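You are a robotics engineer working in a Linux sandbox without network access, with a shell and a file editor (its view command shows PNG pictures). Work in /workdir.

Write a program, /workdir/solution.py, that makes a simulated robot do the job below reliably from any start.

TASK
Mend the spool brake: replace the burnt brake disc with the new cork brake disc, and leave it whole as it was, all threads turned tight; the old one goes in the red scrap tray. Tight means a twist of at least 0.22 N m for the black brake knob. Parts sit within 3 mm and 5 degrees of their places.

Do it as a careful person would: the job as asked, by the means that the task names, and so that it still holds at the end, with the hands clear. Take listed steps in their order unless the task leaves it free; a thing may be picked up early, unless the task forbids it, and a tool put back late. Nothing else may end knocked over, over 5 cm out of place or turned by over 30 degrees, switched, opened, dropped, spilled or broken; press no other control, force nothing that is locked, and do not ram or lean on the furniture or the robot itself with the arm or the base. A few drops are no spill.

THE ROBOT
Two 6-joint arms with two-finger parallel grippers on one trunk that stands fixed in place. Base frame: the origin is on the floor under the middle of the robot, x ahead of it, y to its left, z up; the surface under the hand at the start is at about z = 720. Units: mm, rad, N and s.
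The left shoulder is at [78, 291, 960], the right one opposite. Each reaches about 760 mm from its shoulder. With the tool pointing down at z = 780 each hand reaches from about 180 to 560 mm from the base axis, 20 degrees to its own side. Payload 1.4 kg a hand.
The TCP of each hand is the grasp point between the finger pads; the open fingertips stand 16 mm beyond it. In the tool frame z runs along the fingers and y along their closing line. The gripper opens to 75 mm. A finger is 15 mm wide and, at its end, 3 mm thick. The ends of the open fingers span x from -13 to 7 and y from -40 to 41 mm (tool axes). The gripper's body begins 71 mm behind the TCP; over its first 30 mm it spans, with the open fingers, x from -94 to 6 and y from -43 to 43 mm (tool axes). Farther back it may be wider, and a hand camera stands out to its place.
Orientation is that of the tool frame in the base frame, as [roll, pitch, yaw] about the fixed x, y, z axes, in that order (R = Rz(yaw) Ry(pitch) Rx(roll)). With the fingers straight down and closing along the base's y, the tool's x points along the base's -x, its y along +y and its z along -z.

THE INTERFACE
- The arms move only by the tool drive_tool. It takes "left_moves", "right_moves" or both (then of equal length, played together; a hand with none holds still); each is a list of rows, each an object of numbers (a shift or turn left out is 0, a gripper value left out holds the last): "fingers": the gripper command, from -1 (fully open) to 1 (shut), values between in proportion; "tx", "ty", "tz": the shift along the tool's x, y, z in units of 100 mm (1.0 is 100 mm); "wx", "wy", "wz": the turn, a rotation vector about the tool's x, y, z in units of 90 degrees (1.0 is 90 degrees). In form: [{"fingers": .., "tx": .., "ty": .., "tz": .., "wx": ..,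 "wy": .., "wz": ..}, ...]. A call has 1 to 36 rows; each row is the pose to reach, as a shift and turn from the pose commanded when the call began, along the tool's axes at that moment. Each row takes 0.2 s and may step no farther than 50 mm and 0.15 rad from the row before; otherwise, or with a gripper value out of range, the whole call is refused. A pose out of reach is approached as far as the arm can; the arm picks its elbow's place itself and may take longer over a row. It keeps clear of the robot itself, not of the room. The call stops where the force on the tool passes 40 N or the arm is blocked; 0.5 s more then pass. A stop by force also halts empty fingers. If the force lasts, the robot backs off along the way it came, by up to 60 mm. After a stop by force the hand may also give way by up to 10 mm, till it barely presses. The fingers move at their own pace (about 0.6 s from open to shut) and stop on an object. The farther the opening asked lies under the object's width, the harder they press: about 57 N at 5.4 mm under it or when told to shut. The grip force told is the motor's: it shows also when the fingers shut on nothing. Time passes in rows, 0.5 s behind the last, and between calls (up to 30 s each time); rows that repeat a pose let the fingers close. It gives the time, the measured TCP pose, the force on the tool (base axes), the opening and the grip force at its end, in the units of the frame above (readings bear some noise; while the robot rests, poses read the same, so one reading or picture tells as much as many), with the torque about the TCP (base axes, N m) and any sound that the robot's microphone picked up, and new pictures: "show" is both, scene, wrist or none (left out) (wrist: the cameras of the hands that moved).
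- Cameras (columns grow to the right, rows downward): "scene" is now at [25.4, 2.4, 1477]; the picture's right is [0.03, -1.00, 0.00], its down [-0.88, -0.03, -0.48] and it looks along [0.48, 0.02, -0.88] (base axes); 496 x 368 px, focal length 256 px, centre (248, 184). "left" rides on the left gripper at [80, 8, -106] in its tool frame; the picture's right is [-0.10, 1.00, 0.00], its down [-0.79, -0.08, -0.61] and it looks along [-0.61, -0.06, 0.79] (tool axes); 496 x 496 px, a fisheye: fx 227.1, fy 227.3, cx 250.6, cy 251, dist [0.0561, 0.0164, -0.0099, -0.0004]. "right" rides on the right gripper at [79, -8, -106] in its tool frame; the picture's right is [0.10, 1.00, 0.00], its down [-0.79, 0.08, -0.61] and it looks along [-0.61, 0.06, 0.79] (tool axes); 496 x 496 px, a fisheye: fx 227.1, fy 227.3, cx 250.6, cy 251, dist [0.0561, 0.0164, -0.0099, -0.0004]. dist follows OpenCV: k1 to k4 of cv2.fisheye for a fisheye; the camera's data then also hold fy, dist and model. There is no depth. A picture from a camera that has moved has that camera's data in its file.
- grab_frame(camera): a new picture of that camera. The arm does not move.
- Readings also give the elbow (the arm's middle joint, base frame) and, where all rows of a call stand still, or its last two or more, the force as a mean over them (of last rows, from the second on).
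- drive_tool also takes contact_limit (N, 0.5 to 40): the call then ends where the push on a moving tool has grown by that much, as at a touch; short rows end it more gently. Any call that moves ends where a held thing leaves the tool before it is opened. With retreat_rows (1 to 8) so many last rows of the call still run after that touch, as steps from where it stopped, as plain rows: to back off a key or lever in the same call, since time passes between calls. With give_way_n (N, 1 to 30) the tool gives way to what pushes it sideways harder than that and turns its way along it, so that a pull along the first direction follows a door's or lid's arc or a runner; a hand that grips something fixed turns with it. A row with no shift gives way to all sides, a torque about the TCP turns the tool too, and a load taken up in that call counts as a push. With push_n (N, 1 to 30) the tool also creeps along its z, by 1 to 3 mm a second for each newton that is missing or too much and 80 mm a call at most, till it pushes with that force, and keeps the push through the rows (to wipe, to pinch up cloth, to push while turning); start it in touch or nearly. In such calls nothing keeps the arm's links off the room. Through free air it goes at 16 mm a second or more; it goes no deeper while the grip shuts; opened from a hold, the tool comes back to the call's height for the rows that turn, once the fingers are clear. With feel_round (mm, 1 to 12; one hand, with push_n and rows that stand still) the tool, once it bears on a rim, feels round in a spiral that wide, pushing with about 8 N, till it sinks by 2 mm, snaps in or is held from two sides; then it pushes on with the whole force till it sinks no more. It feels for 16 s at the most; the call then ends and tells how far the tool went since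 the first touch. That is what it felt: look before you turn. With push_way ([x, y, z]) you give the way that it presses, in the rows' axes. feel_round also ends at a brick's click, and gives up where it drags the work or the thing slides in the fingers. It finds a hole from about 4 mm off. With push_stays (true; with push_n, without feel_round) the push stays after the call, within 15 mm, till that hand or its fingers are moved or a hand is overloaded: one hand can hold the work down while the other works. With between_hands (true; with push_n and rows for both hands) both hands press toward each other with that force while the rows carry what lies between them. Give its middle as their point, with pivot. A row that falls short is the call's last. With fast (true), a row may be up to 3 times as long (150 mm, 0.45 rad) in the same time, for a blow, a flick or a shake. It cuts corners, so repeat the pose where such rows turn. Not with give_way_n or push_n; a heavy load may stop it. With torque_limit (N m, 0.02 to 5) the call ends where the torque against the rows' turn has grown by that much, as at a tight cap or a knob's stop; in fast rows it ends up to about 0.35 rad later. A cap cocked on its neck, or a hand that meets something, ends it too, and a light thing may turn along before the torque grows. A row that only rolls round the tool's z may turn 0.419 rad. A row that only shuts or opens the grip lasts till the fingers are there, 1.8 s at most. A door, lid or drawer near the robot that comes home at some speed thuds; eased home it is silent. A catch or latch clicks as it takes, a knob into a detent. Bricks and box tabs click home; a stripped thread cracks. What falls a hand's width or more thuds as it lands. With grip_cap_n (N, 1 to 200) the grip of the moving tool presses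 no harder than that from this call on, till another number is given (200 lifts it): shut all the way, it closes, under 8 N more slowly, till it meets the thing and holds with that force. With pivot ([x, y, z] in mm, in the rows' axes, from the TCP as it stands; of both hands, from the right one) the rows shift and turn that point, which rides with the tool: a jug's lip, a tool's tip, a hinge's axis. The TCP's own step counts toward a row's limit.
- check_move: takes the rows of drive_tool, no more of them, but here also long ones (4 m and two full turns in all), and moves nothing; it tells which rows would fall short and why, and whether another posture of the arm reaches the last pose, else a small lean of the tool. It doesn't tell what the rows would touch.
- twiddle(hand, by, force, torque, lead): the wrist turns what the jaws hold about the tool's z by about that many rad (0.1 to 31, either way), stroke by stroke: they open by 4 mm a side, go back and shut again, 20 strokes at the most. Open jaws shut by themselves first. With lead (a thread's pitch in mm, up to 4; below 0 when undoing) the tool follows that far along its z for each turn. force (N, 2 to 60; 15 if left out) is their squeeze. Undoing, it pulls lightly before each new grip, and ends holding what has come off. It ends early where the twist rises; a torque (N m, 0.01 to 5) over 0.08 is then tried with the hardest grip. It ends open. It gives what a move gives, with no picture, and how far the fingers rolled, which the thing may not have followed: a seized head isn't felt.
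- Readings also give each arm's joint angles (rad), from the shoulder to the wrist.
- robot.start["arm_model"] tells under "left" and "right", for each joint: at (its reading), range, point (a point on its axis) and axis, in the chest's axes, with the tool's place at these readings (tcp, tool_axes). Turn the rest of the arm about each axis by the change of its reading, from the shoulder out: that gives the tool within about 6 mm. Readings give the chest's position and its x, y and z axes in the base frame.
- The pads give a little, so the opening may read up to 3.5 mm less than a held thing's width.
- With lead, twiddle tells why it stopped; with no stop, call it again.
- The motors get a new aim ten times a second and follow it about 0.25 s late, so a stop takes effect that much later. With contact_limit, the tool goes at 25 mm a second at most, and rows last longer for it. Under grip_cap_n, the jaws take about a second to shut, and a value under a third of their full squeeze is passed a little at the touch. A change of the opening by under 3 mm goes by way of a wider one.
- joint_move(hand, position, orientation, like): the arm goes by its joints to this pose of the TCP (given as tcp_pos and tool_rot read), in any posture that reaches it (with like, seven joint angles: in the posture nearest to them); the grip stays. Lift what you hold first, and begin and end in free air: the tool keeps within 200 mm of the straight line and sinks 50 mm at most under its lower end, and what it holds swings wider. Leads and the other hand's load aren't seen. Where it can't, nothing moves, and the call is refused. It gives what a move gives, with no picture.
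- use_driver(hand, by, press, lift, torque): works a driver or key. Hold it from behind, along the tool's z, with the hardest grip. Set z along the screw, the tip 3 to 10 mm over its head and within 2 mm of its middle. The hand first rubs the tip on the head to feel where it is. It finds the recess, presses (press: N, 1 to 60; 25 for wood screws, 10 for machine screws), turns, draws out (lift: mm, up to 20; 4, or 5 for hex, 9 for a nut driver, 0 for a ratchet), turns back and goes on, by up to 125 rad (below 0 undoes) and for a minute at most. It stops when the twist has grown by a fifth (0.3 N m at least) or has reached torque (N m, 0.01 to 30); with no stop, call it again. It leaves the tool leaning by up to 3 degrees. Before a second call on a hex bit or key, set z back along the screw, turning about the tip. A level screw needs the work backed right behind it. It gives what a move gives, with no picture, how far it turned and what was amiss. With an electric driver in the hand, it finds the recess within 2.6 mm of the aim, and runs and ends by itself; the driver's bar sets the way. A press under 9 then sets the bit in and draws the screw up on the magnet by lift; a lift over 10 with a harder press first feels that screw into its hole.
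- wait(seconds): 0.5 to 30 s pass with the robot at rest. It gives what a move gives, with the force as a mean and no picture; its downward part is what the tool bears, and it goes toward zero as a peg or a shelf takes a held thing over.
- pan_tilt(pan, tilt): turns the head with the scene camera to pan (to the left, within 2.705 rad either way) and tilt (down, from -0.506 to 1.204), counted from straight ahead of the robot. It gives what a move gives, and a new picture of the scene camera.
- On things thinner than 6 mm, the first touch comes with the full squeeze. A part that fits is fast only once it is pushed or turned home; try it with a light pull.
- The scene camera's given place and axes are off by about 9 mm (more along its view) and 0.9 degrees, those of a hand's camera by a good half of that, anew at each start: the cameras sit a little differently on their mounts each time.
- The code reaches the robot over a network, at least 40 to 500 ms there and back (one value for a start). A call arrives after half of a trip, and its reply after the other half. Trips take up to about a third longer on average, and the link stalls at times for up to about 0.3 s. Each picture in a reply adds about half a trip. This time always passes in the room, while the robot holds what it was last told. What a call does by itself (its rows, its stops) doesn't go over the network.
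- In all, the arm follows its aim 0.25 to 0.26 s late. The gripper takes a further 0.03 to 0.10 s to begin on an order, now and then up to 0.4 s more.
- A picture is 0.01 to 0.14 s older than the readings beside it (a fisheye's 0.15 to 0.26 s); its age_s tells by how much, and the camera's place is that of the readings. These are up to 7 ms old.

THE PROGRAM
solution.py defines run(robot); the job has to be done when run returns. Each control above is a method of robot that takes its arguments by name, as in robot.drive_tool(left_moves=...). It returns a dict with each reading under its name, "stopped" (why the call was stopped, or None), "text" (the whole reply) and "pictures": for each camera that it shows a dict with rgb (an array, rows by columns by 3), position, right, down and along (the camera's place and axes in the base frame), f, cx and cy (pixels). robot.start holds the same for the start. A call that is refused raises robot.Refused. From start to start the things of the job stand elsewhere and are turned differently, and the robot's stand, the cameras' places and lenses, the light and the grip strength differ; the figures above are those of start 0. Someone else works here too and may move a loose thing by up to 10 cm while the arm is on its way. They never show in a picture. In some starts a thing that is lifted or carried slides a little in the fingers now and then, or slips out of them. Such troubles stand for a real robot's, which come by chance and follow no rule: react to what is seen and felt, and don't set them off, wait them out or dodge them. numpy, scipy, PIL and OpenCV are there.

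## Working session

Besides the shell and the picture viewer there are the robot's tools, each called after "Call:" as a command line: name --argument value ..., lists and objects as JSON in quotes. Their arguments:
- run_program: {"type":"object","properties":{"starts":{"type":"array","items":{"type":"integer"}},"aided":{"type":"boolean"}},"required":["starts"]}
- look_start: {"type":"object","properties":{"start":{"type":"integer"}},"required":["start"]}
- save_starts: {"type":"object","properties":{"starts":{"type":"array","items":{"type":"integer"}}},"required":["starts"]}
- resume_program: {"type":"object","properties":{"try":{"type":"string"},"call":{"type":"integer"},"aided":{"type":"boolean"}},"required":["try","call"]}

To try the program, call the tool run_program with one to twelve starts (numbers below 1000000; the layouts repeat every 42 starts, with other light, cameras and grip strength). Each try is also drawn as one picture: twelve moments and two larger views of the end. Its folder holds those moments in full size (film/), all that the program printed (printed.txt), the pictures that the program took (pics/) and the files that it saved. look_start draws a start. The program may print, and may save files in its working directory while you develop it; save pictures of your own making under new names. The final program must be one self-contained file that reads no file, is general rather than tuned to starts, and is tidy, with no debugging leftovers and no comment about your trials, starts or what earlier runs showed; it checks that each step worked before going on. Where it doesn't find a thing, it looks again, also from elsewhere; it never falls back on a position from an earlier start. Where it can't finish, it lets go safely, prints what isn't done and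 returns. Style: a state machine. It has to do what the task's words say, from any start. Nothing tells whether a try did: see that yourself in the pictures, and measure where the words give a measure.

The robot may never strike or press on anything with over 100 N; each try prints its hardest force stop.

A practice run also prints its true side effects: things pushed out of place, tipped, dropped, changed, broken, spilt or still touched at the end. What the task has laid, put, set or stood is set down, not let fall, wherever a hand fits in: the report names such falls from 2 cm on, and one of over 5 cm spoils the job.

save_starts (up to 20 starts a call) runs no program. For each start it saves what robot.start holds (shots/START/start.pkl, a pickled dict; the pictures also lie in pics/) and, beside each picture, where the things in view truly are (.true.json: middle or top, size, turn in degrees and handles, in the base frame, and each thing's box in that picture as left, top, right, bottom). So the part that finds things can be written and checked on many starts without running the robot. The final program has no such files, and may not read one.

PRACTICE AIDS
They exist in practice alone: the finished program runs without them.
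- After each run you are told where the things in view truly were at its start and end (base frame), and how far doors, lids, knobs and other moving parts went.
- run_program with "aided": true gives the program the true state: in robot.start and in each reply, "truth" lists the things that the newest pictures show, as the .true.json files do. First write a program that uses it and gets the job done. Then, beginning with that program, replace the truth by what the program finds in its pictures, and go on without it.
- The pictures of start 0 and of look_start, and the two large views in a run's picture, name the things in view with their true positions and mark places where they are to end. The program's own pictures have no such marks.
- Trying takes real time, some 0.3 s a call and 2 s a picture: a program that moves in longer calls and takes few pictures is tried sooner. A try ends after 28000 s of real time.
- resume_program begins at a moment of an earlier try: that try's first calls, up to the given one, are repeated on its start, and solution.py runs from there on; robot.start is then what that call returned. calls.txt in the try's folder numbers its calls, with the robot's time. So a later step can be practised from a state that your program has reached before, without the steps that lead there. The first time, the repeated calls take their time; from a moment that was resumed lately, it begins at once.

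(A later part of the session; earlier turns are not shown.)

```bash
cd /workdir && sed -n 1480,1802p solution.py
```

```text
STOP_TWIST, FULL_TWIST = 0.3, 0.5


class Strokes:
    """Commands that turn a hand about the spindle's true axis, learnt at three headings."""

    def __init__(self, handler, yaw, hold, height, observe, way):
        self.hand, self.stand, self.knob = handler.hand, handler.bench.stand, handler.bench.knob
        self.yaw, self.hold = yaw, hold
        self.start, self.end = -way * SWING, way * SWING
        angles, biases = [self.start, 0.0, self.end], []
        for angle in angles:
            hand = self.hand
            goal = hand.steer(self.true(angle, height))
            observe(hand.look(*line(hand.aim, goal, angle=0.25)))
            biases.append(np.r_[hand.command[:3, 3] - hand.frame[:3, 3],
                                turn_vector(hand.command[:3, :3] @ hand.frame[:3, :3].T)])
        self.bias = np.polyfit(angles, biases, 2)

    @property
    def angle(self):
        """How far the hand stands from the middle of its stroke."""
        return angle_about(UP, self.command(0.0, 0.0)[:3, 1], self.hand.command[:3, 1])

    def true(self, angle, height):
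        return grasp(raised(self.stand.frame, height), self.yaw + angle, self.hold)

    def command(self, angle, height):
        true, bias = self.true(angle, height), angle ** np.array([2, 1, 0]) @ self.bias
        return pose(true[:3, 3] + bias[:3], turn(bias[3:]) @ true[:3, :3])

    def sweep(self, start, end, height, pace=0.135):
        angles = np.linspace(start, end, int(abs(end - start) / pace) + 2)[1:]
        return [(self.command(angle, height), None) for angle in angles]

    def stroke(self, height, pace=0.135):
        return self.sweep(self.start, self.end, height, pace)

    def run(self, steps, **options):
        stopped = self.hand.run(steps, **options)
        if stopped:
            raise Trouble(stopped)

    def regrip(self, height):
        """Opens, goes back to the stroke's start and shuts again."""
        here, there = self.command(self.angle, height), self.command(self.start, height)
        self.run([(here, None), (here, STROKE_OPENING)] + self.sweep(self.angle, self.start, height)
                 + [(there, None), (there, self.knob.squeeze)])

    def lifts(self, steps, height):
        """Plays the steps, then pulls lightly; tells whether the knob follows upward."""
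        before = self.hand.reading[2, 3]
        self.run(steps + [(self.command(self.end, height + 12), None)] * 2)
        if self.hand.reading[2, 3] - before < 3:
            return False
        self.run([(self.command(self.end, height + 22), None)] * 2)
        return self.hand.reading[2, 3] - before > 9


class Threader(Handler):
    """Turns the knob off and on, in strokes of a quarter turn."""

    def take_knob(self, base, way):
        """Sets the open fingers round the knob on its thread, ready to turn it one way."""
        knob = self.bench.knob
        route = self.approach(knob, base)
        self.straddle(knob, route, GRIP_HEIGHT - knob.seat)
        return Strokes(self, route.take.yaw, route.hold, GRIP_HEIGHT, self.sight_stand, way)

    def unscrew(self):
        """Turns till the knob comes off, and keeps it in the hand."""
        strokes, knob = self.take_knob(None, 1), self.bench.knob
        hand = self.hand
        for _ in range(40):
            strokes.regrip(GRIP_HEIGHT)
            self.check_grip(knob)
            level = hand.frame[2, 3]
            if strokes.lifts(strokes.stroke(GRIP_HEIGHT), GRIP_HEIGHT):
                under = TABLE + SPINDLE_TOP + hand.frame[2, 3] - level
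                frame = hand.frame @ strokes.hold
                knob.put(hand, raised(frame, under - frame[2, 3]))
                self.sight_load(hand.look())
                return
        raise Trouble("the knob does not come off")

    def find_hole(self):
        """Presses the held knob on the spindle's tip."""
        hand = self.hand
        hand.go(raised(hand.aim, -14), step=4)

    def start_thread(self, knob, yaw):
        """Turns the held knob onto the thread by half a turn, and lets it go there."""
        hand, bench = self.hand, self.bench
        strokes = Strokes(self, yaw, knob.local, SPINDLE_TOP + 14, self.sight_both, -1)
        for attempt in range(4):
            strokes.run(strokes.sweep(strokes.end, strokes.start, SPINDLE_TOP + 16))
            self.line_up(knob, yaw + strokes.start, SPINDLE_TOP + 4, 1.3)
            self.find_hole()
            strokes.hold = knob.local
            steps = strokes.stroke(SPINDLE_TOP - 9, 0.135 if attempt == 0 else 0.07)
            sway = min(attempt, 2) * 1.2 * DEG
            tip = hand.as_read(raised(bench.stand.frame, SPINDLE_TOP))[:3, 3]
            strokes.run([(swung(frame, tip, sway * heading(0.7 * index)), None)
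                         for index, (frame, _) in enumerate(steps[:-1])] + steps[-1:])
            self.check_grip(knob)
            if not strokes.lifts([], SPINDLE_TOP):
                break
        else:
            raise Trouble("the thread does not take")
        strokes.regrip(SPINDLE_TOP - 1)
        self.check_grip(knob)
        if strokes.lifts(strokes.stroke(SPINDLE_TOP - 4), SPINDLE_TOP):
            raise Trouble("the thread does not hold")
        strokes.run([(strokes.command(strokes.end, SPINDLE_TOP - 1), None)] * 2)
        self.sight_stand(self.let_go(knob, bench.stand, bench.seat(knob)))

    def wrenches(self):
        """Turns on in small steps; tells whether the knob then resists with the full twist."""
        hand = self.hand
        for _ in range(9):
            hand.go(swung(hand.aim, self.bench.stand.frame[:3, 3], -0.04 * UP))
            if (hand.tilt @ hand.moment)[2] >= FULL_TWIST:
                return True
        return False

    def tighten(self):
        """Turns the knob home, lets go and looks whether it sits down on the bush."""
        bench, knob = self.bench, self.bench.knob
        strokes = self.take_knob(bench.stand, -1)
        for _ in range(40):
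            strokes.regrip(GRIP_HEIGHT)
            self.check_grip(knob)
            stopped = self.hand.run(strokes.stroke(GRIP_HEIGHT), torque_limit=STOP_TWIST)
            if stopped and self.wrenches():
                break
        else:
            raise Trouble("the knob does not come tight")
        view = self.let_go(knob, bench.stand, bench.seat(knob))
        self.sight_stand(view)
        return self.is_seated(knob, view)


# ---------------------------------------------------------------- the job, as a state machine

HEAD_POSES = [(0.0, 1.08), (0.0, 0.95), (0.2, 1.15), (-0.2, 1.15)]
MOST_VISITS = 10


class Job(Threader):
    """Each state is a method; what is known of the parts decides which comes next."""

    def __init__(self, robot):
        super().__init__(robot)
        self.surveyed = self.tight = False
        self.trouble = None
        self.visits = Counter()

    def next_state(self):
        bench = self.bench
        if self.trouble is not None:
            return self.recover
        if not self.surveyed:
            return self.survey
        if self.load is None and any(part.missing for part in bench.parts):
            return self.search
        if bench.burnt.base is not bench.tray:
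            if bench.knob.base is bench.stand:
                return self.unscrew_knob
            if not bench.is_parked(bench.knob):
                return self.park_knob
            if not bench.is_parked(bench.bush):
                return self.park_bush
            if not bench.is_parked(bench.hub):
                return self.park_hub
            return self.scrap_burnt_disc
        if bench.cork.base is not bench.stand:
            return self.fit_cork_disc
        if bench.hub.base is not bench.stand:
            return self.fit_hub
        if bench.bush.base is not bench.stand:
            return self.fit_bush
        if bench.knob.base is not bench.stand:
            return self.fit_knob
        if not self.tight:
            return self.tighten_knob
        return None if self.hand is None else self.rest

    def work(self):
        """Goes from state to state till the job is done or one of them has failed too often."""
        last = None
        while (state := self.next_state()) is not None:
            self.visits[state.__name__] += 1
            if self.visits[state.__name__] > MOST_VISITS * (4 if state == self.recover else 1):
                self.give_up(last)
                return
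            try:
                state()
            except Trouble as trouble:
                self.trouble = last = trouble

    # ------------------------------------------------------------ finding things

    def survey(self):
        bench = self.bench
        for hand in self.hands:
            hand.go(hand.rest_pose(), step=45)
        pan, tilt = HEAD_POSES[(self.visits["survey"] - 1) % len(HEAD_POSES)]
        view = View(self.robot.pan_tilt(pan=pan, tilt=tilt)["pictures"]["scene"])
        view.hide(view.pixels(np.array([[x, y, PLATFORM_TOP] for x in (0, PLATFORM_FRONT)
                                        for y in (-PLATFORM_SIDE, PLATFORM_SIDE)])))
        bench.survey(view)
        for part in (bench.burnt, bench.hub, bench.bush, bench.knob):
            part.put(bench.stand, bench.seat(part))
        bench.cork.put(None, bench.board.frame)
        bench.cork.lose()
        self.surveyed = True

    def locate(self, part, view, middle):
        """Whether a view shows the missing part, on the spindle or near a point."""
        bench = self.bench
        squares = [(np.r_[middle[:2], TABLE + height], 190) for height in (4, 20)]
        if np.linalg.norm(bench.stand.frame[:2, 3] - middle[:2]) < 120 and self.finds_stand(view):
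            if self.is_on_stand(part, view):
                part.put(bench.stand, bench.seat(part))
                return True
            squares += [(bench.stand.frame[:3, 3] + height * UP, 30) for height in (40, 60, 80)]
        for square in squares:
            frame = self.spot_part(view, part, *square)
            if frame is not None:
                inside = part is bench.burnt and bench.tray.beyond(frame[:3, 3]) < -20
                part.put(bench.tray if inside else None, frame)
                return True
        return False

    def search(self):
        part = next(part for part in self.bench.parts if part.missing)
        last, *ring = around(part.frame[:3, 3])
        for point in [last, self.bench.stand.frame[:3, 3]] + ring:
            hand = min(self.hands, key=lambda one: one.distance(point) - 120 * (one is self.hand))
            self.employ(hand)
            if self.locate(part, self.travel(hand, hand.lookout(point), opening=OPEN), point):
                return
        raise Trouble(f"the {part.name} is not to be found")

    # ------------------------------------------------------------ the steps of the repair

    def unscrew_knob(self):
        self.unscrew()

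    def park_knob(self):
        self.bring(self.bench.knob, None)

    def park_bush(self):
        self.bring(self.bench.bush, None)

    def park_hub(self):
        self.bring(self.bench.hub, None)

    def scrap_burnt_disc(self):
        self.bring(self.bench.burnt, self.bench.tray)

    def fit_cork_disc(self):
        self.bring(self.bench.cork, self.bench.stand)

    def fit_hub(self):
        self.bring(self.bench.hub, self.bench.stand)

    def fit_bush(self):
        self.bring(self.bench.bush, self.bench.stand)

    def fit_knob(self):
        self.bring(self.bench.knob, self.bench.stand, self.start_thread)

    def tighten_knob(self):
        self.tight = self.tighten()

    # ------------------------------------------------------------ when a step fails

    def comes_free(self):
        """Pulls lightly upward; tells whether the hand rises, and slackens if not."""
        hand, before = self.hand, self.hand.frame[2, 3]
        while hand.frame[2, 3] < before + 10:
            if hand.aim[2, 3] > hand.frame[2, 3] + 18:
                hand.go(hand.frame, step=8)
                return False
            hand.go(raised(hand.aim, 8), step=8)
        return True

    def recover(self):
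        """Lets go of what is not properly held, and draws the hand back."""
        hand, part = self.hand, self.load
        self.trouble = None
        if hand is None:
            return
        if part is not None:
            if self.grips(part) and self.comes_free():
                return
            part.lose()
        hand.go(opening=OPEN)
        hand.go(raised(hand.aim, np.clip(TABLE + 140 - hand.aim[2, 3], 0, 100)), step=15)

    def give_up(self, trouble):
        """Sets down what is held, takes the hand away and tells what is left to do."""
        bench = self.bench
        for _ in range(4):
            try:
                self.recover()
                if self.load is not None:
                    self.bring(self.load, None)
                self.rest()
                break
            except Trouble:
                continue
        steps = [("scrapping the burnt disc", bench.burnt.base is bench.tray)]
        steps += [(f"fitting the {part.name}", steps[0][1] and part.base is bench.stand)
                  for part in (bench.cork, bench.hub, bench.bush, bench.knob)]
        steps.append(("tightening the knob", self.tight))
        undone = ", ".join(name for name, done in steps if not done)
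        print(f"Gave up ({trouble}). Not done: {undone or 'taking the hand away'}")


def run(robot):
    Job(robot).work()
```

```bash
cd /workdir && awk '{t=$2; printf "%s:%.1f(%s) ", $1, t-p, ($4=="drive_tool"?"":$4); p=t} END{print ""}' runs/031_start2017/calls.txt | fold -w 200; echo; ls runs/031_start2017/pics | grep png | tr '\n' ' ' | fold -w 200; echo; cat dev/rec.py; cat dev/mont.py; cat dev/x_resume.py; cat dev/mkresume.py
```

```text
1:3.4() 2:3.2() 3:1.5(pan_tilt) 4:9.4() 5:3.1() 6:12.8() 7:5.7() 8:7.4() 9:2.7() 10:2.5() 11:2.8() 12:2.8() 13:4.1() 14:4.0() 15:4.0() 16:5.3() 17:3.8() 18:5.1() 19:3.9() 20:4.9() 21:3.8() 22:5.0() 23
:3.8() 24:5.0() 25:3.8() 26:4.9() 27:3.8() 28:5.0() 29:3.7() 30:5.0() 31:3.9() 32:5.0() 33:3.8() 34:5.0() 35:4.0() 36:5.1() 37:3.8() 38:5.0() 39:3.8() 40:5.0() 41:3.8() 42:5.0() 43:3.8() 44:5.0() 45:3
.8() 46:5.0() 47:3.9() 48:5.0() 49:3.7() 50:4.9() 51:3.8() 52:5.0() 53:3.9() 54:5.0() 55:3.8() 56:5.0() 57:4.0() 58:5.0() 59:3.8() 60:4.9() 61:3.8() 62:5.0() 63:3.8() 64:1.4() 65:1.3() 66:9.5() 67:3.5
() 68:1.8() 69:1.8() 70:5.8() 71:3.8() 72:1.7() 73:1.4() 74:2.2() 75:9.5() 76:8.0() 77:2.4() 78:2.8() 79:2.8() 80:2.8() 81:2.1() 82:2.6() 83:9.2() 84:3.8() 85:1.6() 86:1.8() 87:2.2() 88:7.8() 89:5.2()
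 90:2.8() 91:2.9() 92:2.0() 93:3.6() 94:4.0() 95:3.6() 96:1.6() 97:1.4() 98:2.3() 99:4.3() 100:4.2() 101:2.0() 102:2.2() 103:1.8() 104:3.6() 105:3.8() 106:3.2() 107:3.7() 108:1.6() 109:1.5() 110:2.2()
 111:6.6() 112:5.0() 113:2.9() 114:2.5() 115:2.9() 116:2.9() 117:1.9() 118:2.4() 119:4.3() 120:2.9() 121:3.1() 122:3.1() 123:2.6() 124:4.6() 125:2.4() 126:2.2() 127:2.2() 128:1.9() 129:1.5() 130:2.8()
 131:7.0() 132:5.7() 133:2.5() 134:2.8() 135:1.7() 136:2.4() 137:3.5() 138:2.9() 139:2.6() 140:2.5() 141:4.6() 142:2.4() 143:2.5() 144:2.1() 145:1.4() 146:2.3() 147:5.1() 148:3.0() 149:3.0() 150:2.6()
 151:2.4() 152:2.8() 153:2.8() 154:2.0() 155:2.4() 156:4.1() 157:2.7() 158:2.0() 159:2.9() 160:2.8() 161:2.5() 162:4.7() 163:2.0() 164:1.4() 165:2.3() 166:3.7() 167:2.8() 168:2.9() 169:2.7() 170:2.9()
 171:2.9() 172:2.6() 173:2.4() 174:3.9() 175:4.3() 176:4.3() 177:4.3() 178:4.1() 179:1.8() 180:3.6() 181:3.6() 182:3.6() 183:3.3() 184:3.5() 185:1.3() 186:5.1() 187:3.8() 188:1.4() 189:1.5() 190:1.4()
 191:2.2() 192:7.7() 193:5.7() 194:2.9() 195:2.5() 196:2.7() 197:2.8() 198:4.0() 199:4.0() 200:4.0() 201:5.3() 202:3.4() 203:5.0() 204:3.4() 205:4.9() 206:3.6() 207:5.0() 208:3.4() 209:5.1() 210:3.5()
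 211:4.9() 212:3.5() 213:4.9() 214:3.4() 215:5.1() 216:3.4() 217:4.9() 218:3.7() 219:5.0() 220:3.6() 221:4.8() 222:3.5() 223:5.0() 224:3.5() 225:4.9() 226:3.6() 227:4.8() 228:3.4() 229:5.0() 230:3.4()
 231:5.0() 232:3.4() 233:4.9() 234:3.4() 235:5.0() 236:3.4() 237:5.0() 238:3.4() 239:4.9() 240:3.5() 241:4.9() 242:3.4() 243:4.9() 244:2.3() 245:1.6() 246:1.6() 247:1.6() 248:1.6() 249:1.6() 250:1.6()
 251:1.6() 252:1.4() 253:2.3() 254:6.7() 

000_left.png 000_right.png 000_scene.png 004_scene.png 005_left.png 007_left.png 010_right.png 012_right.png 014_right.png 015_right.png 016_right.png 018_right.png 019_right.png 021_right.png 022_rig
ht.png 092_right.png 093_right.png 098_right.png 103_right.png 104_right.png 105_right.png 107_right.png 108_right.png 109_right.png 110_right.png 112_right.png 113_right.png 118_right.png 119_right.p
ng 120_right.png 122_right.png 123_right.png 125_right.png 126_right.png 131_right.png 132_right.png 133_right.png 134_right.png 135_right.png 137_right.png 139_right.png 140_right.png 144_right.png 1
46_left.png 148_left.png 149_left.png 150_left.png 151_left.png 153_left.png 154_left.png 155_left.png 156_left.png 158_left.png 159_left.png 160_left.png 161_left.png 162_left.png 163_left.png 166_le
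ft.png 169_right.png 170_right.png 171_right.png 173_right.png 174_right.png 175_right.png 176_right.png 177_right.png 178_right.png 180_right.png 181_right.png 184_right.png 185_right.png 186_right.p
ng 187_right.png 188_right.png 189_right.png 190_right.png 192_right.png 194_right.png 195_right.png 196_right.png 197_right.png 198_right.png 199_right.png 200_right.png 201_right.png 205_right.png 2
06_right.png 207_right.png 208_right.png 209_right.png 210_right.png 211_right.png 213_right.png 214_right.png 215_right.png 217_right.png 218_right.png 220_right.png 221_right.png 222_right.png 223_r
ight.png 233_right.png 235_left.png 236_left.png 237_left.png 238_left.png 239_left.png 240_left.png 242_left.png 243_left.png 300_left.png 


import pickle,traceback,time
np.set_printoptions(precision=1,suppress=True,linewidth=200)
LOG=[]; TRUTH={}; JOB=[]
def _pack(r):
    r=dict(r); r['pictures']={k:dict(p,rgb=cv2.imencode('.png',np.asarray(p['rgb']))[1]) for k,p in (r.get('pictures') or {}).items()}; return r
class Rec:
    def __init__(s,robot):
        s._r=robot; s.start=robot.start; s.Refused=robot.Refused; s._t(robot.start); LOG.append(dict(call='start',kw={},r=_pack(robot.start)))
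    def _t(s,r):
        for t in r.get('truth') or []: TRUTH[t['name']]=t
    def __getattr__(s,n):
        def f(**kw):
            r=getattr(s._r,n)(**kw); s._t(r); LOG.append(dict(call=n,kw=kw,r=_pack(r)))
            if r.get('stopped'): note('   stopped:',r['stopped'][:150])
            for l in r['text'].split('\n'):
                if not l.startswith(('left_','right_','chest','head','clock','right joints','left joints','stopped','stops so','truth')) and l.strip(): note('   text:',l[:200])
            return r
        return f
_f=open('out.txt','w'); _p=print
def note(*a): _p('%3d %4d'%(len(LOG)-1,LOG[-1]['r'].get('clock',0)),*a,file=_f,flush=True)
def print(*a): note('PRINT',*a); _p(*a)
NAMES={'knob':'black brake knob','bush':'red spring bush','hub':'grey spool hub','burnt disc':'burnt brake disc','cork disc':'new cork brake disc'}
def trs(part):
    t=TRUTH.get(NAMES[part.name]); s=TRUTH.get('orange spindle stand')
    if not t or not s: return ''
    return 'TRUE %s t%s y%d'%([int(round(x)) for x in np.array(t['centre'])-[s['centre'][0],s['centre'][1],720+part.height/2]],t.get('tilt'),t['yaw'])
def rel(part): return part.frame[:3,3]-JOB[0].bench.stand.frame[:3,3]
Hand.force=property(lambda s:np.array(s.reply[s.side+"_ft_force"]))
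_view=Hand.view
def _v(self):
    v=_view(self); b=JOB[0].bench
    LOG[-1].update(side=self.side,frame=v.frame.copy(),mount=self.mount.copy(),width=self.width,stand=b.stand.frame.copy(),parts={p.name:p.frame for p in b.parts if p.local is not None}); return v
Hand.view=_v
def _wrap(cls,name,after):
    f=getattr(cls,name)
    def g(self,*a,**k):
        r=f(self,*a,**k); after(self,r,*a,**k); return r
    setattr(cls,name,g)
_fit=fit_part; Q=[0]
def fit_part(*a,**k):
    r=_fit(*a,**k); Q[0]=r[1]; return r
_wrap(Job,'__init__',lambda s,r,robot:JOB.append(s))
def _lean(hold): return round(np.arcsin(inverse(hold)[0,2])/DEG,1)
_wrap(Handler,'approach',lambda s,r,p,*a:note(' route',p.name,r.hand.side,'lean',_lean(r.hold),'cost %.0f'%r.cost,'veer %d'%((r.take.yaw-r.hand.bearing(r.take.frame))/DEG),'to',r.give.frame[:2,3],'off',r.hand.offset,turn_vector(r.hand.tilt)/DEG,'mount',r.hand.calibrated))
_wrap(Handler,'home_in',lambda s,r,*a:note('  home miss',r,'F',s.hand.force,'lag',s.hand.aim[:3,3]-s.hand.frame[:3,3]))
_wrap(Handler,'sight_load',lambda s,r,*a:note('   load',s.load.name,'q%.2f'%Q[0],'w',s.hand.width,s.load.local[:3,3],_lean(s.load.local),'at',rel(s.load),trs(s.load)))
_wrap(Handler,'sight_part',lambda s,r,p,*a:None if p.base is not None else note('   part',p.name,'q%.2f'%Q[0],rel(p),'slant %.1f'%(slant(p.frame)/DEG),trs(p)))
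_wrap(Handler,'is_seated',lambda s,r,p,*a:note('  seated',p.name,r,'q%.2f'%Q[0],trs(p)))
_wrap(Handler,'let_go',lambda s,r,p,*a:note('  let go',p.name,trs(p)))
_ns=Job.next_state
def _next(self):
    st=_ns(self)
    if self.trouble is not None: note('TROUBLE',self.trouble)
    elif st is not None:
        note('STATE',st.__name__)
        r=self.robot; self.robot=None; ov=[h.open_views for h in self.hands]; rp=[h.reply for h in self.hands]
        for h in self.hands: h.robot=None; h.open_views=[]; h.reply=None
        b=self.bench; SNAP[len(LOG)-1]=_dump(self)
        self.robot=r
        for h,o,q in zip(self.hands,ov,rp): h.robot=r; h.open_views=o; h.reply=q
    return st
SNAP={}
def _dump(job):
    b=job.bench; name=lambda o:None if o is None else getattr(o,'side',None) or [k for k,v in vars(b).items() if v is o][0]
    return dict(hands=[{k:np.copy(getattr(h,k)) for k in ('command','offset','tilt','corrected','mount','told_mount','calibrated')} for h in job.hands],
        hand=name(job.hand),slabs=[None if s.frame is None else s.frame.copy() for s in (b.stand,b.tray,b.board)],parts=[(name(p.base),None if p.local is None else p.local.copy(),p.missing) for p in b.parts],
        bare=None if b.bare is None else np.packbits(b.bare),clutter=None if b.clutter is None else np.packbits(b.clutter))
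Job.next_state=_next
_wrap(Handler,'lower',lambda s,r,p,y:note('  lower',p.name,rel(p),'F',s.hand.force,trs(p)))
_wrap(Handler,'finds_tray',lambda s,r,v:note('  tray',r,s.bench.tray.frame[:2,3]))
_wrap(Strokes,'lifts',lambda s,r,st,h:note('  lifts',r,'F',s.hand.force) if r or h>80 else None)
_wrap(Threader,'wrenches',lambda s,r:note('  wrench',r,s.hand.moment*100))
_run=run
def run(robot):
    try: _run(Rec(robot))
    except Exception: note(traceback.format_exc()); raise
    finally: note('END'); pickle.dump(SNAP,open('snap.pkl','wb')); pickle.dump(LOG,open('log.pkl','wb'))
import sys
from PIL import Image, ImageDraw
# usage: mont.py cols scale [crop l,t,r,b|-] files...
cols=int(sys.argv[1]); sc=float(sys.argv[2]); crop=sys.argv[3]; fs=sys.argv[4:]
ims=[Image.open(f).convert('RGB') for f in fs]
if crop!='-': ims=[i.crop(tuple(map(int,crop.split(',')))) for i in ims]
ims=[i.resize((int(i.width*sc),int(i.height*sc)),Image.LANCZOS) for i in ims]
w=max(i.width for i in ims);h=max(i.height for i in ims)
W=Image.new('RGB',(w*cols,h*((len(ims)+cols-1)//cols)))
for k,i in enumerate(ims):
    ImageDraw.Draw(i).text((3,3),'/'.join(fs[k].split('/')[-3:]).replace('pics/',''),fill=(0,255,0))
    W.paste(i,((k%cols)*w,(k//cols)*h))
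W.save('/workdir/dev/m.png')


import base64,zlib,pickle,types
D=pickle.loads(zlib.decompress(base64.b64decode('eJztXQt8E8W635CW8GzgAArySBGBovgARZDXRATD44JaDsqjUNI2bVraprYpLzkkCFKByEPC0wcConJAREClHGAXuIB4EJEqHEVhsQgUhAZUCOeE5u7uzCazs7PdHK/Hq7/bT392d+Y/M9/3/+bxze5k9cYtOT+BkeQv/iRfrSK3X/xrKnK7CgocGf5hvvj0XFf6BL+NQeJrkOvIdKe60wtSC1xF/rH+JJu1YKSUZbMOT0QXC0wPiuLwNYRolys3tdDlluBc3dtK7qnVYLCNHZ829NjV9SGbFaXIcPFfV2G6Q4KzFStEWWljy6Q6H7SBQzDF4asvwfNceY58WLespQ28vv2pSy+02W5j0YXDV08CT8rOcDv9NmtyqVSHzyylZhVmF6A2baAUVu9rLGXluLLz3Yn2/KxcBzQXnF8yo/Zd395vA58+cbpXxujWWKvBQTvGdQN/sYHrj87pPuTAOzZwM+HpuOaLi4VSGaNbbazTRdbDkZvmmgTpGzcesZbvRRcv30IGNizMznISbBfNgzRwKT/CC+v8hYcF+dThS0BwnG5r3TYiAxYbkOnmUEoEr+BbNt8GvpIvInw3gHiMcJleG5g19YxtU9PnbMAPLwTvQDTJeCOYjFMe6Vx/gnlqzs/sXZCS9PM+GzgmVi60EOX8xvnceY8tmWEDP7+25V6BbYHzO1btnvjxNqGUlNAiogpGun1ppig2zhUh/SbqswnpTkeRO1EgPNud7conOpZMj/WlMMLXg3j7ZKispG8AwdmeD393qdVj90YqcEjZcmoEp8iONBZtFeEcgnZOhz0jscCe3znRnZ2LvLDvRL0+BWtPCDhxIA3a4fDVKchOdxcXCiqJAzq+KN2R75Au60Ts8t2WX5xXMOW+1HRXoeO+vOJcd7a9sNA+xe9rkFroSHflF7kLi9Pd/sV+X7yE9PtM+RkQstg/hHnB/5ghzV/iT/YnDTEMMb7gd3b1xWe4pxQ4xCK1Mnv457wIc40+Q2//sGHDBocFkf4zhHH70+Y81hwO6V5WaF5HTvrTZpnVL2T74iWv+Z1dnA+JrTkfxtvqK5S+kHPP9WXf7mPvvHW9mH+1kpX5kkrHZbgm5VdT+E/rdu25vcMl9pEBtsKb5j1gzbbuwb0ZPAubtue68rOqKc3fu/CNYBcedOxSZ2Or0dvYH7hH2g1+7hIsbcgU+ntWB6mH+WqlTxbuXKiH10qfIuahu3h7liO1SJhz3oSDxmcszEqjtCr+YyzxO3v5ahV3wWmdRqXVKHMQX+S0C+4YWmAYGpBqKJZJVXYFbTs/FaeW3nlWyZbaqZzkr6sLY3TQXUnTfaUTStnSUMlPJ09UglTTkRZPfT0GxOSgMWU7y5u2rgAHvvlg1rSjW8HhK4f29Xu3HMTmoDnHTvH1F5eDU8/OnX/22nvgYtxDjR/uXSE5yDnSZs1Nl0yR3TNcvhPd4xqPnJUp3uVmw4krLiO7iGZsHGwxceWkV9e0K90I6rZ8fVynvy8EP588MaPo8VnsvY+1uvTdwz1Rx8pzZThyhZGUmV3kdExx+KN94NDJO49+P76fM0Xb/+lR3zqdgksjXo0TF5WYnbpSNOhQplVybucRVum+06IYnZq6/L+a+QbvAF1W3N18yReV4OCO7S/VDkxkY3LqnbmTp67rXAHq3nwja+vFrazU9IpYnQpHWTnofgc3JvHR99ktr1W+fWDI79mpR8Tl373zlzi12FfXXpiXCusWXOt8VYrR7G4Uhsw/NCYc94wQhvRvMsI2uisehgxdz/S92FYIQwb0qHzo+GphSayXlZZw4XOhVPbywQmP1ncIbhbWV4e8YHFxf73n9rjwYzZrnY77N9paDpQWIja42JAxK+F2m5WZ8uXZtTM70pcnuKatPl3a45VkYSGt4+q/qNOLC5U1AHRBYr/2Dsp8LlVK5VAj0dYELQvEUEDW0joMtWwthCuFjetfBFdhKTt5K4qInq2Ai7RCQ73ssQdgSGDNPyzFU0Jg2xgGPjDuaolKDx+FIoBn8Wz3VZQ6SM52npPqI0s/jlrJmAJLO3xx9snZkdBBvfizAUxL8P20y4uchZsFT344YPUn3Ey90EHppOpL62XLqWwElxa/07A2/36YjW5sYNKeXesav8rjYUvtotzsDBggzYHi8BmFuBbtIJ5GpER2EFbkV19dKZrFgyuZDxsoPFHUPPTkQEKNSGokCEP6wB4paymnRvl1FDtzxHH2OQw59z8/YnO3XULI+XX5uf/evwwPOb8fMrBsk1MIOV9fO6pbqJcwvtpkuJrZ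Fwml3u2379CVww5n2e97ZDm/IccURx9Tw61y9m3QR8pBo5Nt34c2Ky7Zsa7FWOUT0WDgxtZGHaCgAzZoJtvhUOKekUdkViOs8omDUHbKTTTk0tbCyh3O7zWHE8CHE8ufOvbikQLBg5ce2N3wctJL/9Zw0imtly2nRnBsGuy60JUjhXUjZ/o/oxu3aEd1XsHGkTMAZxgf5Ci6L+zaAs4wzmvkyGGz5L6PGoEKZRHjNtK0rkLFwmplyIB7Dac9P0MarNKjhHRXXp6QQFtih8TNlkJafKfgBLSA1vvj5qr2b3/1PftomN3r/+kcu3TZwSvzP9oDNl1ozZ+c6LIO6vhMWYHnHHtk+bOnJgw5Bz57p8OoUJ+9oHzJwy2WNPNYLWV92oXzDrEben4WqNh8pfeZtElLtqWgHUNgvpWpVgIwPKntyswscmiERjntDAwjhCgc/3Tu8c+bWHfc2bl/QdNGVuauBkfWj7mOQl5py0YpP8Q4W65hoN80l90crASftXxjwMqW69iFp3ok3jz0PFhyITGrTfhNkF9rZOat65WgReW8n7Jty4CFO16/4eZZ7LMtrhVPPr2UzajqumvOrUrYYl1hcyds5twOigc6ieSnYfsJZwaNfINBDnKK86mhkuhHpLz3cr+Ey6mbtrPdZp3tt6hlBVsylP2h9Ypy9kcwdd7Vq8lWzvr4kANfVYIRL7b67tAXW9hzzSsa1b/5HvvyOw3aTJxrsX6xt9uf3+9UAN67MuFA7a3l7LT3b2+ysXsFGDDn0SMFfUZxMTmqntuVm5Eak75/+7n3zrgz29mH3h5f+FH7CrZhh6rZzeaVs3MfTB7S4dvh1hWZgcaPCPr+EL9mec+/bmW3JH675NjUTWxij7Hjt21oZR39Zuautd3ask3a+vb9fU05O31713aZ/SvAeGvK6pkjR8eob7o9Nzut0E73Uk4vUdWcPsJ/BXCxMKpyWgnXOoadO5g5cdTA82zL7mcqfhh1li1LSX+j48Sj4LOlKx+5FphinXZk+8FhL5WzN6fHHz777gXAd/vk9MSTB8DnpU3P79zZgePuHd9+//Uydv3NRu91+e4V9vzocR/Uz7jCwj3D3JhGTE5Hqp7YaPGOmjn2jvUtrRu7zzjx8fIEjuE7JCc9YJB2Ijn30UvjY+W1k1uPDhD6+uRzvRfMvbECNGby3m/xfBFoNKKk/W5mJXvc+srYtkL+xoZP3Ttu/nQwof0N863SQnZTUuv9/noe9txHa0++G4ZjJacbrT2C/hygT33fh9jn3D9/BMwLOzTb+0AFax908X73jHK2bVat/c9sTrZuPnrMWe+bStD7jqMtP2m+FQzccnJMZWAjWHlj+J4/JyVxe46e7fb2+SfA5b3rHjm9tJx9occ3r785tAI8cSN5VmmjMTH1qZzH9fXkvOs3mE2lYNf7U5/vlVTBet++XNGspJzt2vncCtdbw60T6h04uOcflWB+78dX379jK8g5lmo7+Okm8MaysydW1krkdoyznfjyUhc26VkuP3lVOdtxYtcjzW0VYGT3Pte3LIut7+cMjYH0YiFGFlcVv7w59cUX5drTpEVGx8ZuM1ImrkreA3Yd3jtozbboIyK++Otzg+dMtaJ0IOMi6vV//661x+/WsCEAcd7ZMQ0DHRUrmhxveq0nC86sXtbn6N6oigUbEh4f2/k5K0oHMk7OrxpZ9o+53+X+FiqaUpo+2OGtRb1RkYiKT4daH3ve9BerXJUSxzAbg73ejP/MoaHCv6eiuBm0F7olpw/T0Xfhxtf+uVsY1oXtkj/o3vKn3U/2G3rKk+gFnovbQ098VWSV0/evG9n2vIA73DDt9NJrRWDDLcfwCbencAjPonR2RPL1lm8JuPeyd/adMiU2feeUiN3UXU3sI2srl5rl3TQjcUtKb7I+ZXoAkPnVsssMi1XbnOX6U8Z/VtUesaoqBFLiU2gdZRO/Nk57+SEWzChhJw3eUwm6F/af/eRgP2BGnmnSs+5+8EnIMXumMOAmD+0cmg1Y0Km0bHRKyXSWO3Ixr1FCa+vHixOufNliFpvUut9bnbotZjNGDGLurqoEzM0m6R8uMP5xeO0aq6rCPJtmL3SoiR26oMMLqsfP1HCx34IOsSlXIzVSIzVSIzVSIzVSIzVSIzVSI5riCSskZA5zBdVDoHj1Ibw+JKgPqVJALDSIUhkTFcLhEAMVotSXCglUr2+5yiSgakQoFKreJN5CQswqiImEGMPBqDocTCG4M4Y5MyeDvLKRCghTxRg4kZ1ABOIhfd0XFQwY5RxA0MskwNSAiPPKFvAKSC2YKkD6GiHERNIr2yX+8aIbgl4oOBUaEA8GMdAhFpwtkl4oZpwtD0EvFBPOFiDpRSpiEAtJL1KRw1sl6EUq8nirBL1IRYxQI5Ve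BmCJWsTgiRrE4IkaxOCJgGq1EWfLQrXagJfTIgZL1CIGSzTSIQQxVO6UxFC5UxJD5U5JDA1iUhJDo1fBnZna7xTcmageUHBn1O93GsTg/U6DGAV3dGIU/Y4+lBT9jj6UFP2O3mMU3NF7jII7jaGEV60xlAhiaFZ7pHJx6IZqtUdqyQRv6EMJFjRBjehDySNN8SaokWp+lusWipqgmvT5Ga5eiGT65CsvcNKNgVyVFBAvghBWWzAItCRMWi12FrMColq4xP4hQ3jZPhUkusZGCmlCIB8mkl58uYZ8qOYYIwaBfKiGEg5BfJD0KuIYL7Ka6FRqCCA94KFZrYQAFcSsz121xARkI5VW49FbhLugJiQk80BGQyS9qlCHyh1hEg7hZR6UJuHcBWUeeE1ISOZBaTVOb1g2Umk1Ti+0SRUDqsLEaHU07kjzq4UorDZSIbw+RGESPQpXmBRPhShMoqurMEkB4QBNXyUkchfQhBj0IMHoPQ6J8hL0cLqQVtg9BWKRUw1qXiAkZIqkeqR7CsTA10IJQFachDBWOcGiqsUQJkpJJimnGKntRLKMAgIIp8EyihQzWUZShsNTVGPCRHpaY7JQQFQhrIF0AGXt8JDcqdddoCJGte5aVBDVumtWQVSzqFEFUQUkBhVEHZB4VBDV8gJIn6iXFwvpR/XyYib9qI5PjSonqeJTg8pJBlVYo3ISo4LQrCYiH5rVRLVqq1WxvdpqVWxvUlmt4k5ttTr8V1mtDv8BZeQolZNMUiSot04m0mp1rGwkraZEjaTVFIiHqFg1rCWTyAWHjD0t6smMhJiIJHV4KplE3nvVEC9xzykhBiKJAiGJUQ8KkpjpJlX3IH3tUc36EFJFQCj0khCSuxggik6FHk8REMU4CcKlzquEKKyECJI7I24CgvBES3jjGhBPtGZ5oabQKxeTISS9lmgxGULSa44WM2hATFgagpD04tO8B2EICG41CFPpxa22aEAwq5UbMarVcqjEa5ukRS+2uMnEkPQaMJM0uGMwBT0aEE9UQUCnVzIpGL2k0WuOVi0T46VYHcYuKRBjNNGoAcFN0oKAKARoQNTLkkpoU5NaLPqQP6xIh+xN6bnFbrejUONwW84u8SQe9fQa1vNhn2CAl4B4oj0fQVR8WqIQ2Cc4M09AzNFuDQcLbwrg25Qq6jYsSN++4RKib99wqSJfogA1hnyJsiocZgmIlyhWIqEUwlmU9/vC4c8ICE/sjnkJpRAFMeK9J3yGgEwmiAkC6VUJLjsJYkKWcMijTCKJqaJsYkliKHSTxHjVEJIYHqi4I4kJqB8jkMQI3aMyrEpSSBXjuUFAVD3GayohUlQ9hmujooYkJsDYSAg5lNRiJIcSRcihRJEH9CE99CEN9CG19SHGGCBeXYiB069mvD6EfIdMkeb6kFb6kBiIMelDYiCG4fQhvD6kRmqkRmqEKrFMvrw+5Pe0KsUw+Rq8uhBhuTZUKXZfqqXBwEsQbPclvRxuDjk1olCBUYYH3UX4zgekQp1gHCNBVnERyL+EjY78mMUC4xgJgkXaYpIYNN1kvHFmFMeIj5BNAQwSXi5l7eOZ+1EcI0CCxiAOgUHr1ZAc4vDik0dDSAGBGc3l3WaIEc2KEhMJjvg2kd3mPqmmiNUgEm2ZOSy64hggWX2Ywd8kZXmxwM6LTkVMZ6Kb0HC46JpZ1kWiXSLG3D1Mex2lfvdrfiLImb4xhA8jUmII3mqEJmb9yBdAP1cnFsxZGpWp3+JWC6EdciAgtAMtDPHGja6MYtfBUSGKXQdPbwmHaJjkwSC0ox2MkrtfyWo6RGG1lwpRWM3Rq4mBGNxqDWKAPjE4RIMYHKJBDA7RIEYx5Xj1IRwVoqCXp0IU9GoQg0M0iMHp1SDGok+MwiQ65Pc6lP71y3uMRMwNPWJCk3/UI8bLdNEjRogj9IjxMgkeHWI4wwJWhxh+gU6PiZWY37rHnOaokN9u8v31ifn/Mz/jxPwBFq5fv1Pd+uXE4JD/6/n5V+oxOOTXGW0aEOWLCKoY9CEKqzUgHn0I0IfgJnn1TdKAGPUhuEmcvklaEExfXgNi1oeY9CFGfQgy6ZaX0XKjbJLQWTxaCIPcEwxa1EVsFn/vogPxmrSGQAQi7JD15gbeRPZvC6o1Su4C1ZHm6BlZrd5giR6A1XK1JXoAlvSAKfJWOnoANiJBpB4nWwIhHgwSQjkB6ZRP5EgRwCBVKCEonZGJQCwYJIwSQpKhJWELSQyy2iLWJkLOyL1DedwSlYHnPBohiIKYACrjVRwFURAjH8nkIEQ+9YhDQqha3iTh5adXODFhVG0AQuRXBzgxkkliLoTIj/UUxHCw2hCEyO9UFMTwsNoqdHLlAQoxAdSyIYxPsipixJYZBURFjNiy16NYE0hiJO6UZ75wYqpk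7tBvRDgKMUzkvBoQIQGNHgN1kobRZI0eA3Uyi6r31ugxHkkn6ecLbSjEIHqFBo2i6rUpxPBM5CCf8tdhSnrRiYnpGMRDh+Bf2QEEBJ31M3ujEJyYINI/EPldh4qYANJfgBoxP5oICOIOe/aoIEaGCBYbMKsNJMQjccfgExsJAZA7fDr3EBALIsYbffodIQY7NSPkmQUdAuingBFiqqIm8vBSHkxmAmIMRzq3UG8jBTEYBJEi+LKOghjsxJE8sxLEVLWJskA50IhVQv2dl4eAWNRRCCLmlCojKogYvhqIGWNfQxAxGiufJEaFi0RJJCEGwiLaawdETDShjgqCiPFGEuJUEEQMV42+/3li0BsBg4oYhRLSXxUxCggn/vWQxCAJRn9hYiGJYZACgcgvTMwUYoB05kdc0oOYSTwO8YR58cC4fHjIQCHGI53nEFf9Kiaqb1AJkRadyAFai5oYDzy1UiJbalITgyAzI2SoiREg4snRPTgZBiUEQAhH4QuDiL/O5kH1EAC54zQgonMkB02LvnEhxAyDh4ByrleImK3x40pZpJPVqpPphL6rAgIRvCpdPL1W7DOm58HvK8P/1cP/7nPKndDnlMegzynvXQ4/p/ze9/Bzyq+gzymfWAY/p9xwA/yc8qZl8HPKA76En1M+/mCt777lLu4chT6n/LKob6yfU9b8H03AL+N9Dr+MN+ngpHdyp19gN+1I//y5zLPsSy2ujhnt/hCMcfe62uPOqdZX4kbe9Wjns2z74eY9S9ZdAPvWrLpsObAdvOhL6d9rWDvujrXxjZ+cx7HMsYsNP+65GBw8OrOsrLSS7fu33LrenNi+Y1vsiyvKznBgnx/NdaXbc/VUv1XvzqZl+yrZtv1q182YlwpOb5116esbu1lvw7jb8gc2sP4U8o1NX/Nt3wdHjRkbrKoE3Zo0+8DbeyFgtj95c/c329g7ck78eDK4G+THjWrNtl4I3qk/3/np3kqWryxxjOvZMzaW4/LteYLmcRPyXWn+4vv+B8wB4K8=')))
def run(robot):
    st,d=D['st'],D['d']
    for p in st['pictures'].values(): p['rgb']=np.full(p['shape'],128,np.uint8)
    J=Job(types.SimpleNamespace(start=st)); B=J.bench; J.robot=robot
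    B.plan=Plan(View(st['pictures']['scene']),MIDDLE,560,TABLE,4.0); n=B.plan.seen.size
    B.bare,B.clutter=(np.unpackbits(d[k])[:n].reshape(B.plan.seen.shape)>0 for k in('bare','clutter'))
    for sl,f in zip((B.stand,B.tray,B.board),d['slabs']): sl.frame=f
    for h,x in zip(J.hands,d['hands']):
        for a,b in x.items(): setattr(h,a,b if b.ndim else b.item())
        h.robot=robot; h.take(robot.start); h.command=D['cmd'][h.side]; h.open_views=[]
    look=lambda n:None if n is None else J.hands[n=='right'] if n in('left','right') else getattr(B,n)
    for p,(b,l,m) in zip(B.parts,d['parts']): p.base,p.local,p.missing=look(b),l,m
    J.hand=look(D['side']); J.surveyed=True
    getattr(B,D['name']).put(J.hand,J.hand.frame@D['local'])
    J.sight_load(J.hand.look())
    J.work()
# writes dev/x_resume.py: picks the job up at a logged call, with the part in the hand
from d6 import *
from c2 import chain
import base64,zlib
run,s,call,name=int(sys.argv[1]),int(sys.argv[2]),int(sys.argv[3]),sys.argv[4]
L=load(run,s); S=pickle.load(open(glob.glob(f'/workdir/runs/{run:03d}_start{s}')[0]+'/snap.pkl','rb')); d=S[max(i for i in S if i<=call)]
J,_=restore(run,s,call); e=L[call]
st={k:v for k,v in L[0]['r'].items() if k not in('truth','text')}
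st['pictures']={k:dict(p,rgb=np.zeros((1,1,3),np.uint8),shape=p['rgb'].shape) for k,p in st['pictures'].items()}
cmd={c['side']:c['c1'] for c in chain(L) if c['i']<=call}
data=dict(st=st,d=d,cmd=cmd,side=e['side'],local=inverse(e['frame']@inverse(e['mount']))@e['parts'][getattr(J.bench,name).name],name=name)
open('x_resume.py','w').write('''

import base64,zlib,pickle,types
D=pickle.loads(zlib.decompress(base64.b64decode(%r)))
def run(robot):
    st,d=D['st'],D['d']
    for p in st['pictures'].values(): p['rgb']=np.full(p['shape'],128,np.uint8)
    J=Job(types.SimpleNamespace(start=st)); B=J.bench; J.robot=robot
    B.plan=Plan(View(st['pictures']['scene']),MIDDLE,560,TABLE,4.0); n=B.plan.seen.size
    B.bare,B.clutter=(np.unpackbits(d[k])[:n].reshape(B.plan.seen.shape)>0 for k in('bare','clutter'))
    for sl,f in zip((B.stand,B.tray,B.board),d['slabs']): sl.frame=f
    for h,x in zip(J.hands,d['hands']):
        for a,b in x.items(): setattr(h,a,b if b.ndim else b.item())
        h.robot=robot; h.take(robot.start); h.command=D['cmd'][h.side]; h.open_views=[]
    look=lambda n:None if n is None else J.hands[n=='right'] if n in('left','right') else getattr(B,n)
    for p,(b,l,m) in zip(B.parts,d['parts']): p.base,p.local,p.missing=look(b),l,m
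    J.hand=look(D['side']); J.surveyed=True
    getattr(B,D['name']).put(J.hand,J.hand.frame@D['local'])
    J.sight_load(J.hand.look())
    J.work()
'''%base64.b64encode(zlib.compress(pickle.dumps(data))).decode())
```

```bash
cd /workdir && sed -n 838,1002p solution.py
```

```text
# ---------------------------------------------------------------- an arm with its hand

OPEN = 75.0
PLATFORM_FRONT, PLATFORM_SIDE, PLATFORM_TOP = 174.0, 445.0, 856.0


class Hand:
    """Its poses are true ones: the readings, corrected by what its camera last saw."""

    def __init__(self, robot, side):
        self.robot, self.side = robot, side
        start = robot.start
        chest = pose(start["chest position"],
                     Rotation.from_matrix(np.array(start["chest axes"]).T).as_matrix())
        self.arm = Kinematics(start["arm_model"][side], chest)
        self.take(start)
        self.command = self.reading
        self.offset, self.tilt, self.corrected = np.zeros(3), np.eye(3), False
        self.open_views = [View(start["pictures"][side])]
        self.mount = inverse(self.reading) @ self.open_views[0].frame
        self.told_mount, self.calibrated = self.mount, False

    def take(self, reply):
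        self.reply = reply
        axes = Rotation.from_euler("xyz", reply[self.side + "_tool_rot"]).as_matrix()
        self.reading = pose(reply[self.side + "_tcp_pos"], axes)
        self.width = reply[self.side + "_width"]
        self.moment = np.array(reply[self.side + "_moment"])

    def as_true(self, frame):
        return pose(frame[:3, 3] + self.offset, self.tilt @ frame[:3, :3])

    def as_read(self, frame):
        return pose(frame[:3, 3] - self.offset, self.tilt.T @ frame[:3, :3])

    @property
    def frame(self):
        return self.as_true(self.reading)

    @property
    def aim(self):
        return self.as_true(self.command)

    @property
    def lag(self):
        """The shift and turn by which it falls short of its aim."""
        return ((self.aim[:3, 3] - self.frame[:3, 3]).clip(-14, 14),
                turn_vector(self.aim[:3, :3] @ self.frame[:3, :3].T).clip(-0.1, 0.1))

    def correct(self, camera):
        """Takes in the camera's true pose."""
        true = camera @ inverse(self.mount)
        self.offset = true[:3, 3] - self.reading[:3, 3]
        self.tilt = true[:3, :3] @ self.reading[:3, :3].T
        self.corrected = True

    def bearing(self, frame):
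        return self.arm.bearing(frame[:3, 3])

    def platform_depth(self, frame):
        """How far the hand would have to rise to be clear of the robot's own platform."""
        points = carry(self.as_read(frame), hand_points(OPEN))
        over = (points[:, 0] < PLATFORM_FRONT) & (np.abs(points[:, 1]) < PLATFORM_SIDE)
        return np.max(PLATFORM_TOP - points[over, 2], initial=-np.inf)

    def is_blind(self, frame, point):
        """Whether the platform would hide a point from its camera."""
        camera, point = (self.as_read(frame) @ self.mount)[:3, 3], point - self.offset
        share = max(camera[2] - PLATFORM_TOP, 0) / max(camera[2] - point[2], 1)
        return camera[0] + share * (point[0] - camera[0]) < PLATFORM_FRONT

    def strain(self, frame):
        """The cost of having little reach to spare, there and well above; infinite with none."""
        if self.platform_depth(frame) <= 0 and self.arm.reaches(self.as_read(frame)):
            higher = raised(frame, max(30, TABLE + 140 - frame[2, 3]))
            outward = heading(self.bearing(frame))
            for spare, cost in ((28, 0.0), (16, 3.0), (5, 12.0)):
                if self.arm.reaches(self.as_read(shifted(higher, spare * outward))):
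                    return cost
        return np.inf

    def distance(self, point):
        return np.linalg.norm(point[:2] - self.arm.points[0, :2])

    def high_pose(self, bearing, radius, height=990.0, lean=0.2):
        """A pose well over the table, in a direction from the shoulder."""
        point = np.r_[self.arm.points[0, :2], height] + radius * heading(bearing)
        return self.as_true(pose(point, tool_axes(bearing, lean)))

    def porch(self, frame):
        """The pose by which it comes from its rest to a place over the table, and goes back."""
        return self.high_pose(self.bearing(frame), np.clip(self.distance(frame[:3, 3]), 270, 340))

    def rest_pose(self):
        return self.high_pose(0.8 if self.side == "left" else -0.8, 275)

    def lookout(self, point):
        """A pose from which its camera overlooks a place."""
        radius = np.clip(self.distance(point) + 20, 270, 400)
        return self.high_pose(np.clip(self.arm.bearing(point), -1.2, 1.2), radius, 900.0, 0.0)

    def steer(self, target, lag=None):
        """The aim that makes up for the soft arm's lag, by default its present one."""
        shift, sag = self.lag if lag is None else lag
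        return pose(target[:3, 3] + shift, turn(sag) @ target[:3, :3])

    def run(self, steps, **options):
        """Plays (pose as read, opening or None) pairs; tells why it stopped, if it did."""
        for first in range(0, len(steps), 36):
            batch, rows = steps[first:first + 36], []
            for frame, opening in batch:
                step = inverse(self.command) @ frame
                values = np.r_[step[:3, 3] / 100, turn_vector(step[:3, :3]) / (90 * DEG)]
                rows.append(dict(zip(("tx", "ty", "tz", "wx", "wy", "wz"), values.tolist())))
                if opening is not None:
                    rows[-1]["fingers"] = float(1 - 2 * opening / OPEN)
            try:
                self.take(self.robot.drive_tool(**{self.side + "_moves": rows}, **options))
            except self.robot.Refused as refusal:
                raise Trouble(f"a move was refused: {refusal}") from refusal
            self.command = batch[-1][0]
            if self.reply["stopped"] or "out of reach" in self.reply["text"]:
                self.command = self.reading
                return self.reply["stopped"] or "the arm fell short"
        return None

    def go(self, *stations, step=35.0, opening=None, **options):
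        """Moves in straight lines and comes to rest."""
        frames, last = [], self.aim
        for station in stations:
            frames += line(last, station, step) + [station]
            last = station
        stopped = self.run([(self.as_read(frame), opening) for frame in frames + [last]], **options)
        if stopped:
            raise Trouble(stopped)

    def view(self):
        picture = self.reply["pictures"][self.side]
        if not self.calibrated and self.width > OPEN - 1:
            self.open_views.append(View(picture))
            mount, share = fit_mount(self.open_views[-3:], self.told_mount, OPEN)
            if share > 0.5:
                self.mount, self.calibrated = mount, share > 0.75
        view = View(picture, self.frame @ self.mount)
        hide_fingers(view, self.mount, self.width)
        return view

    def look(self, *stations, **options):
        self.go(*stations, show="wrist", **options)
        return self.view()


# ---------------------------------------------------------------- choosing hands and postures

LEANS = np.array([-32, -26, -20, -14, -8, 0, 7, 13, 19, 25, 30, 35]) * DEG
VEERS = np.array([0, -12, 12, -25, 25, -40, 40, -55, 55, -70, 70]) * DEG
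EASY_LEAN = 11 * DEG
MOST_COST = 115             # a dearer way would have the hand strike something
SWING = 45 * DEG            # the hand turns the knob from this far on one side to the other

Posture = namedtuple("Posture", "cost frame yaw")
Route = namedtuple("Route", "cost hand hold take give")
```

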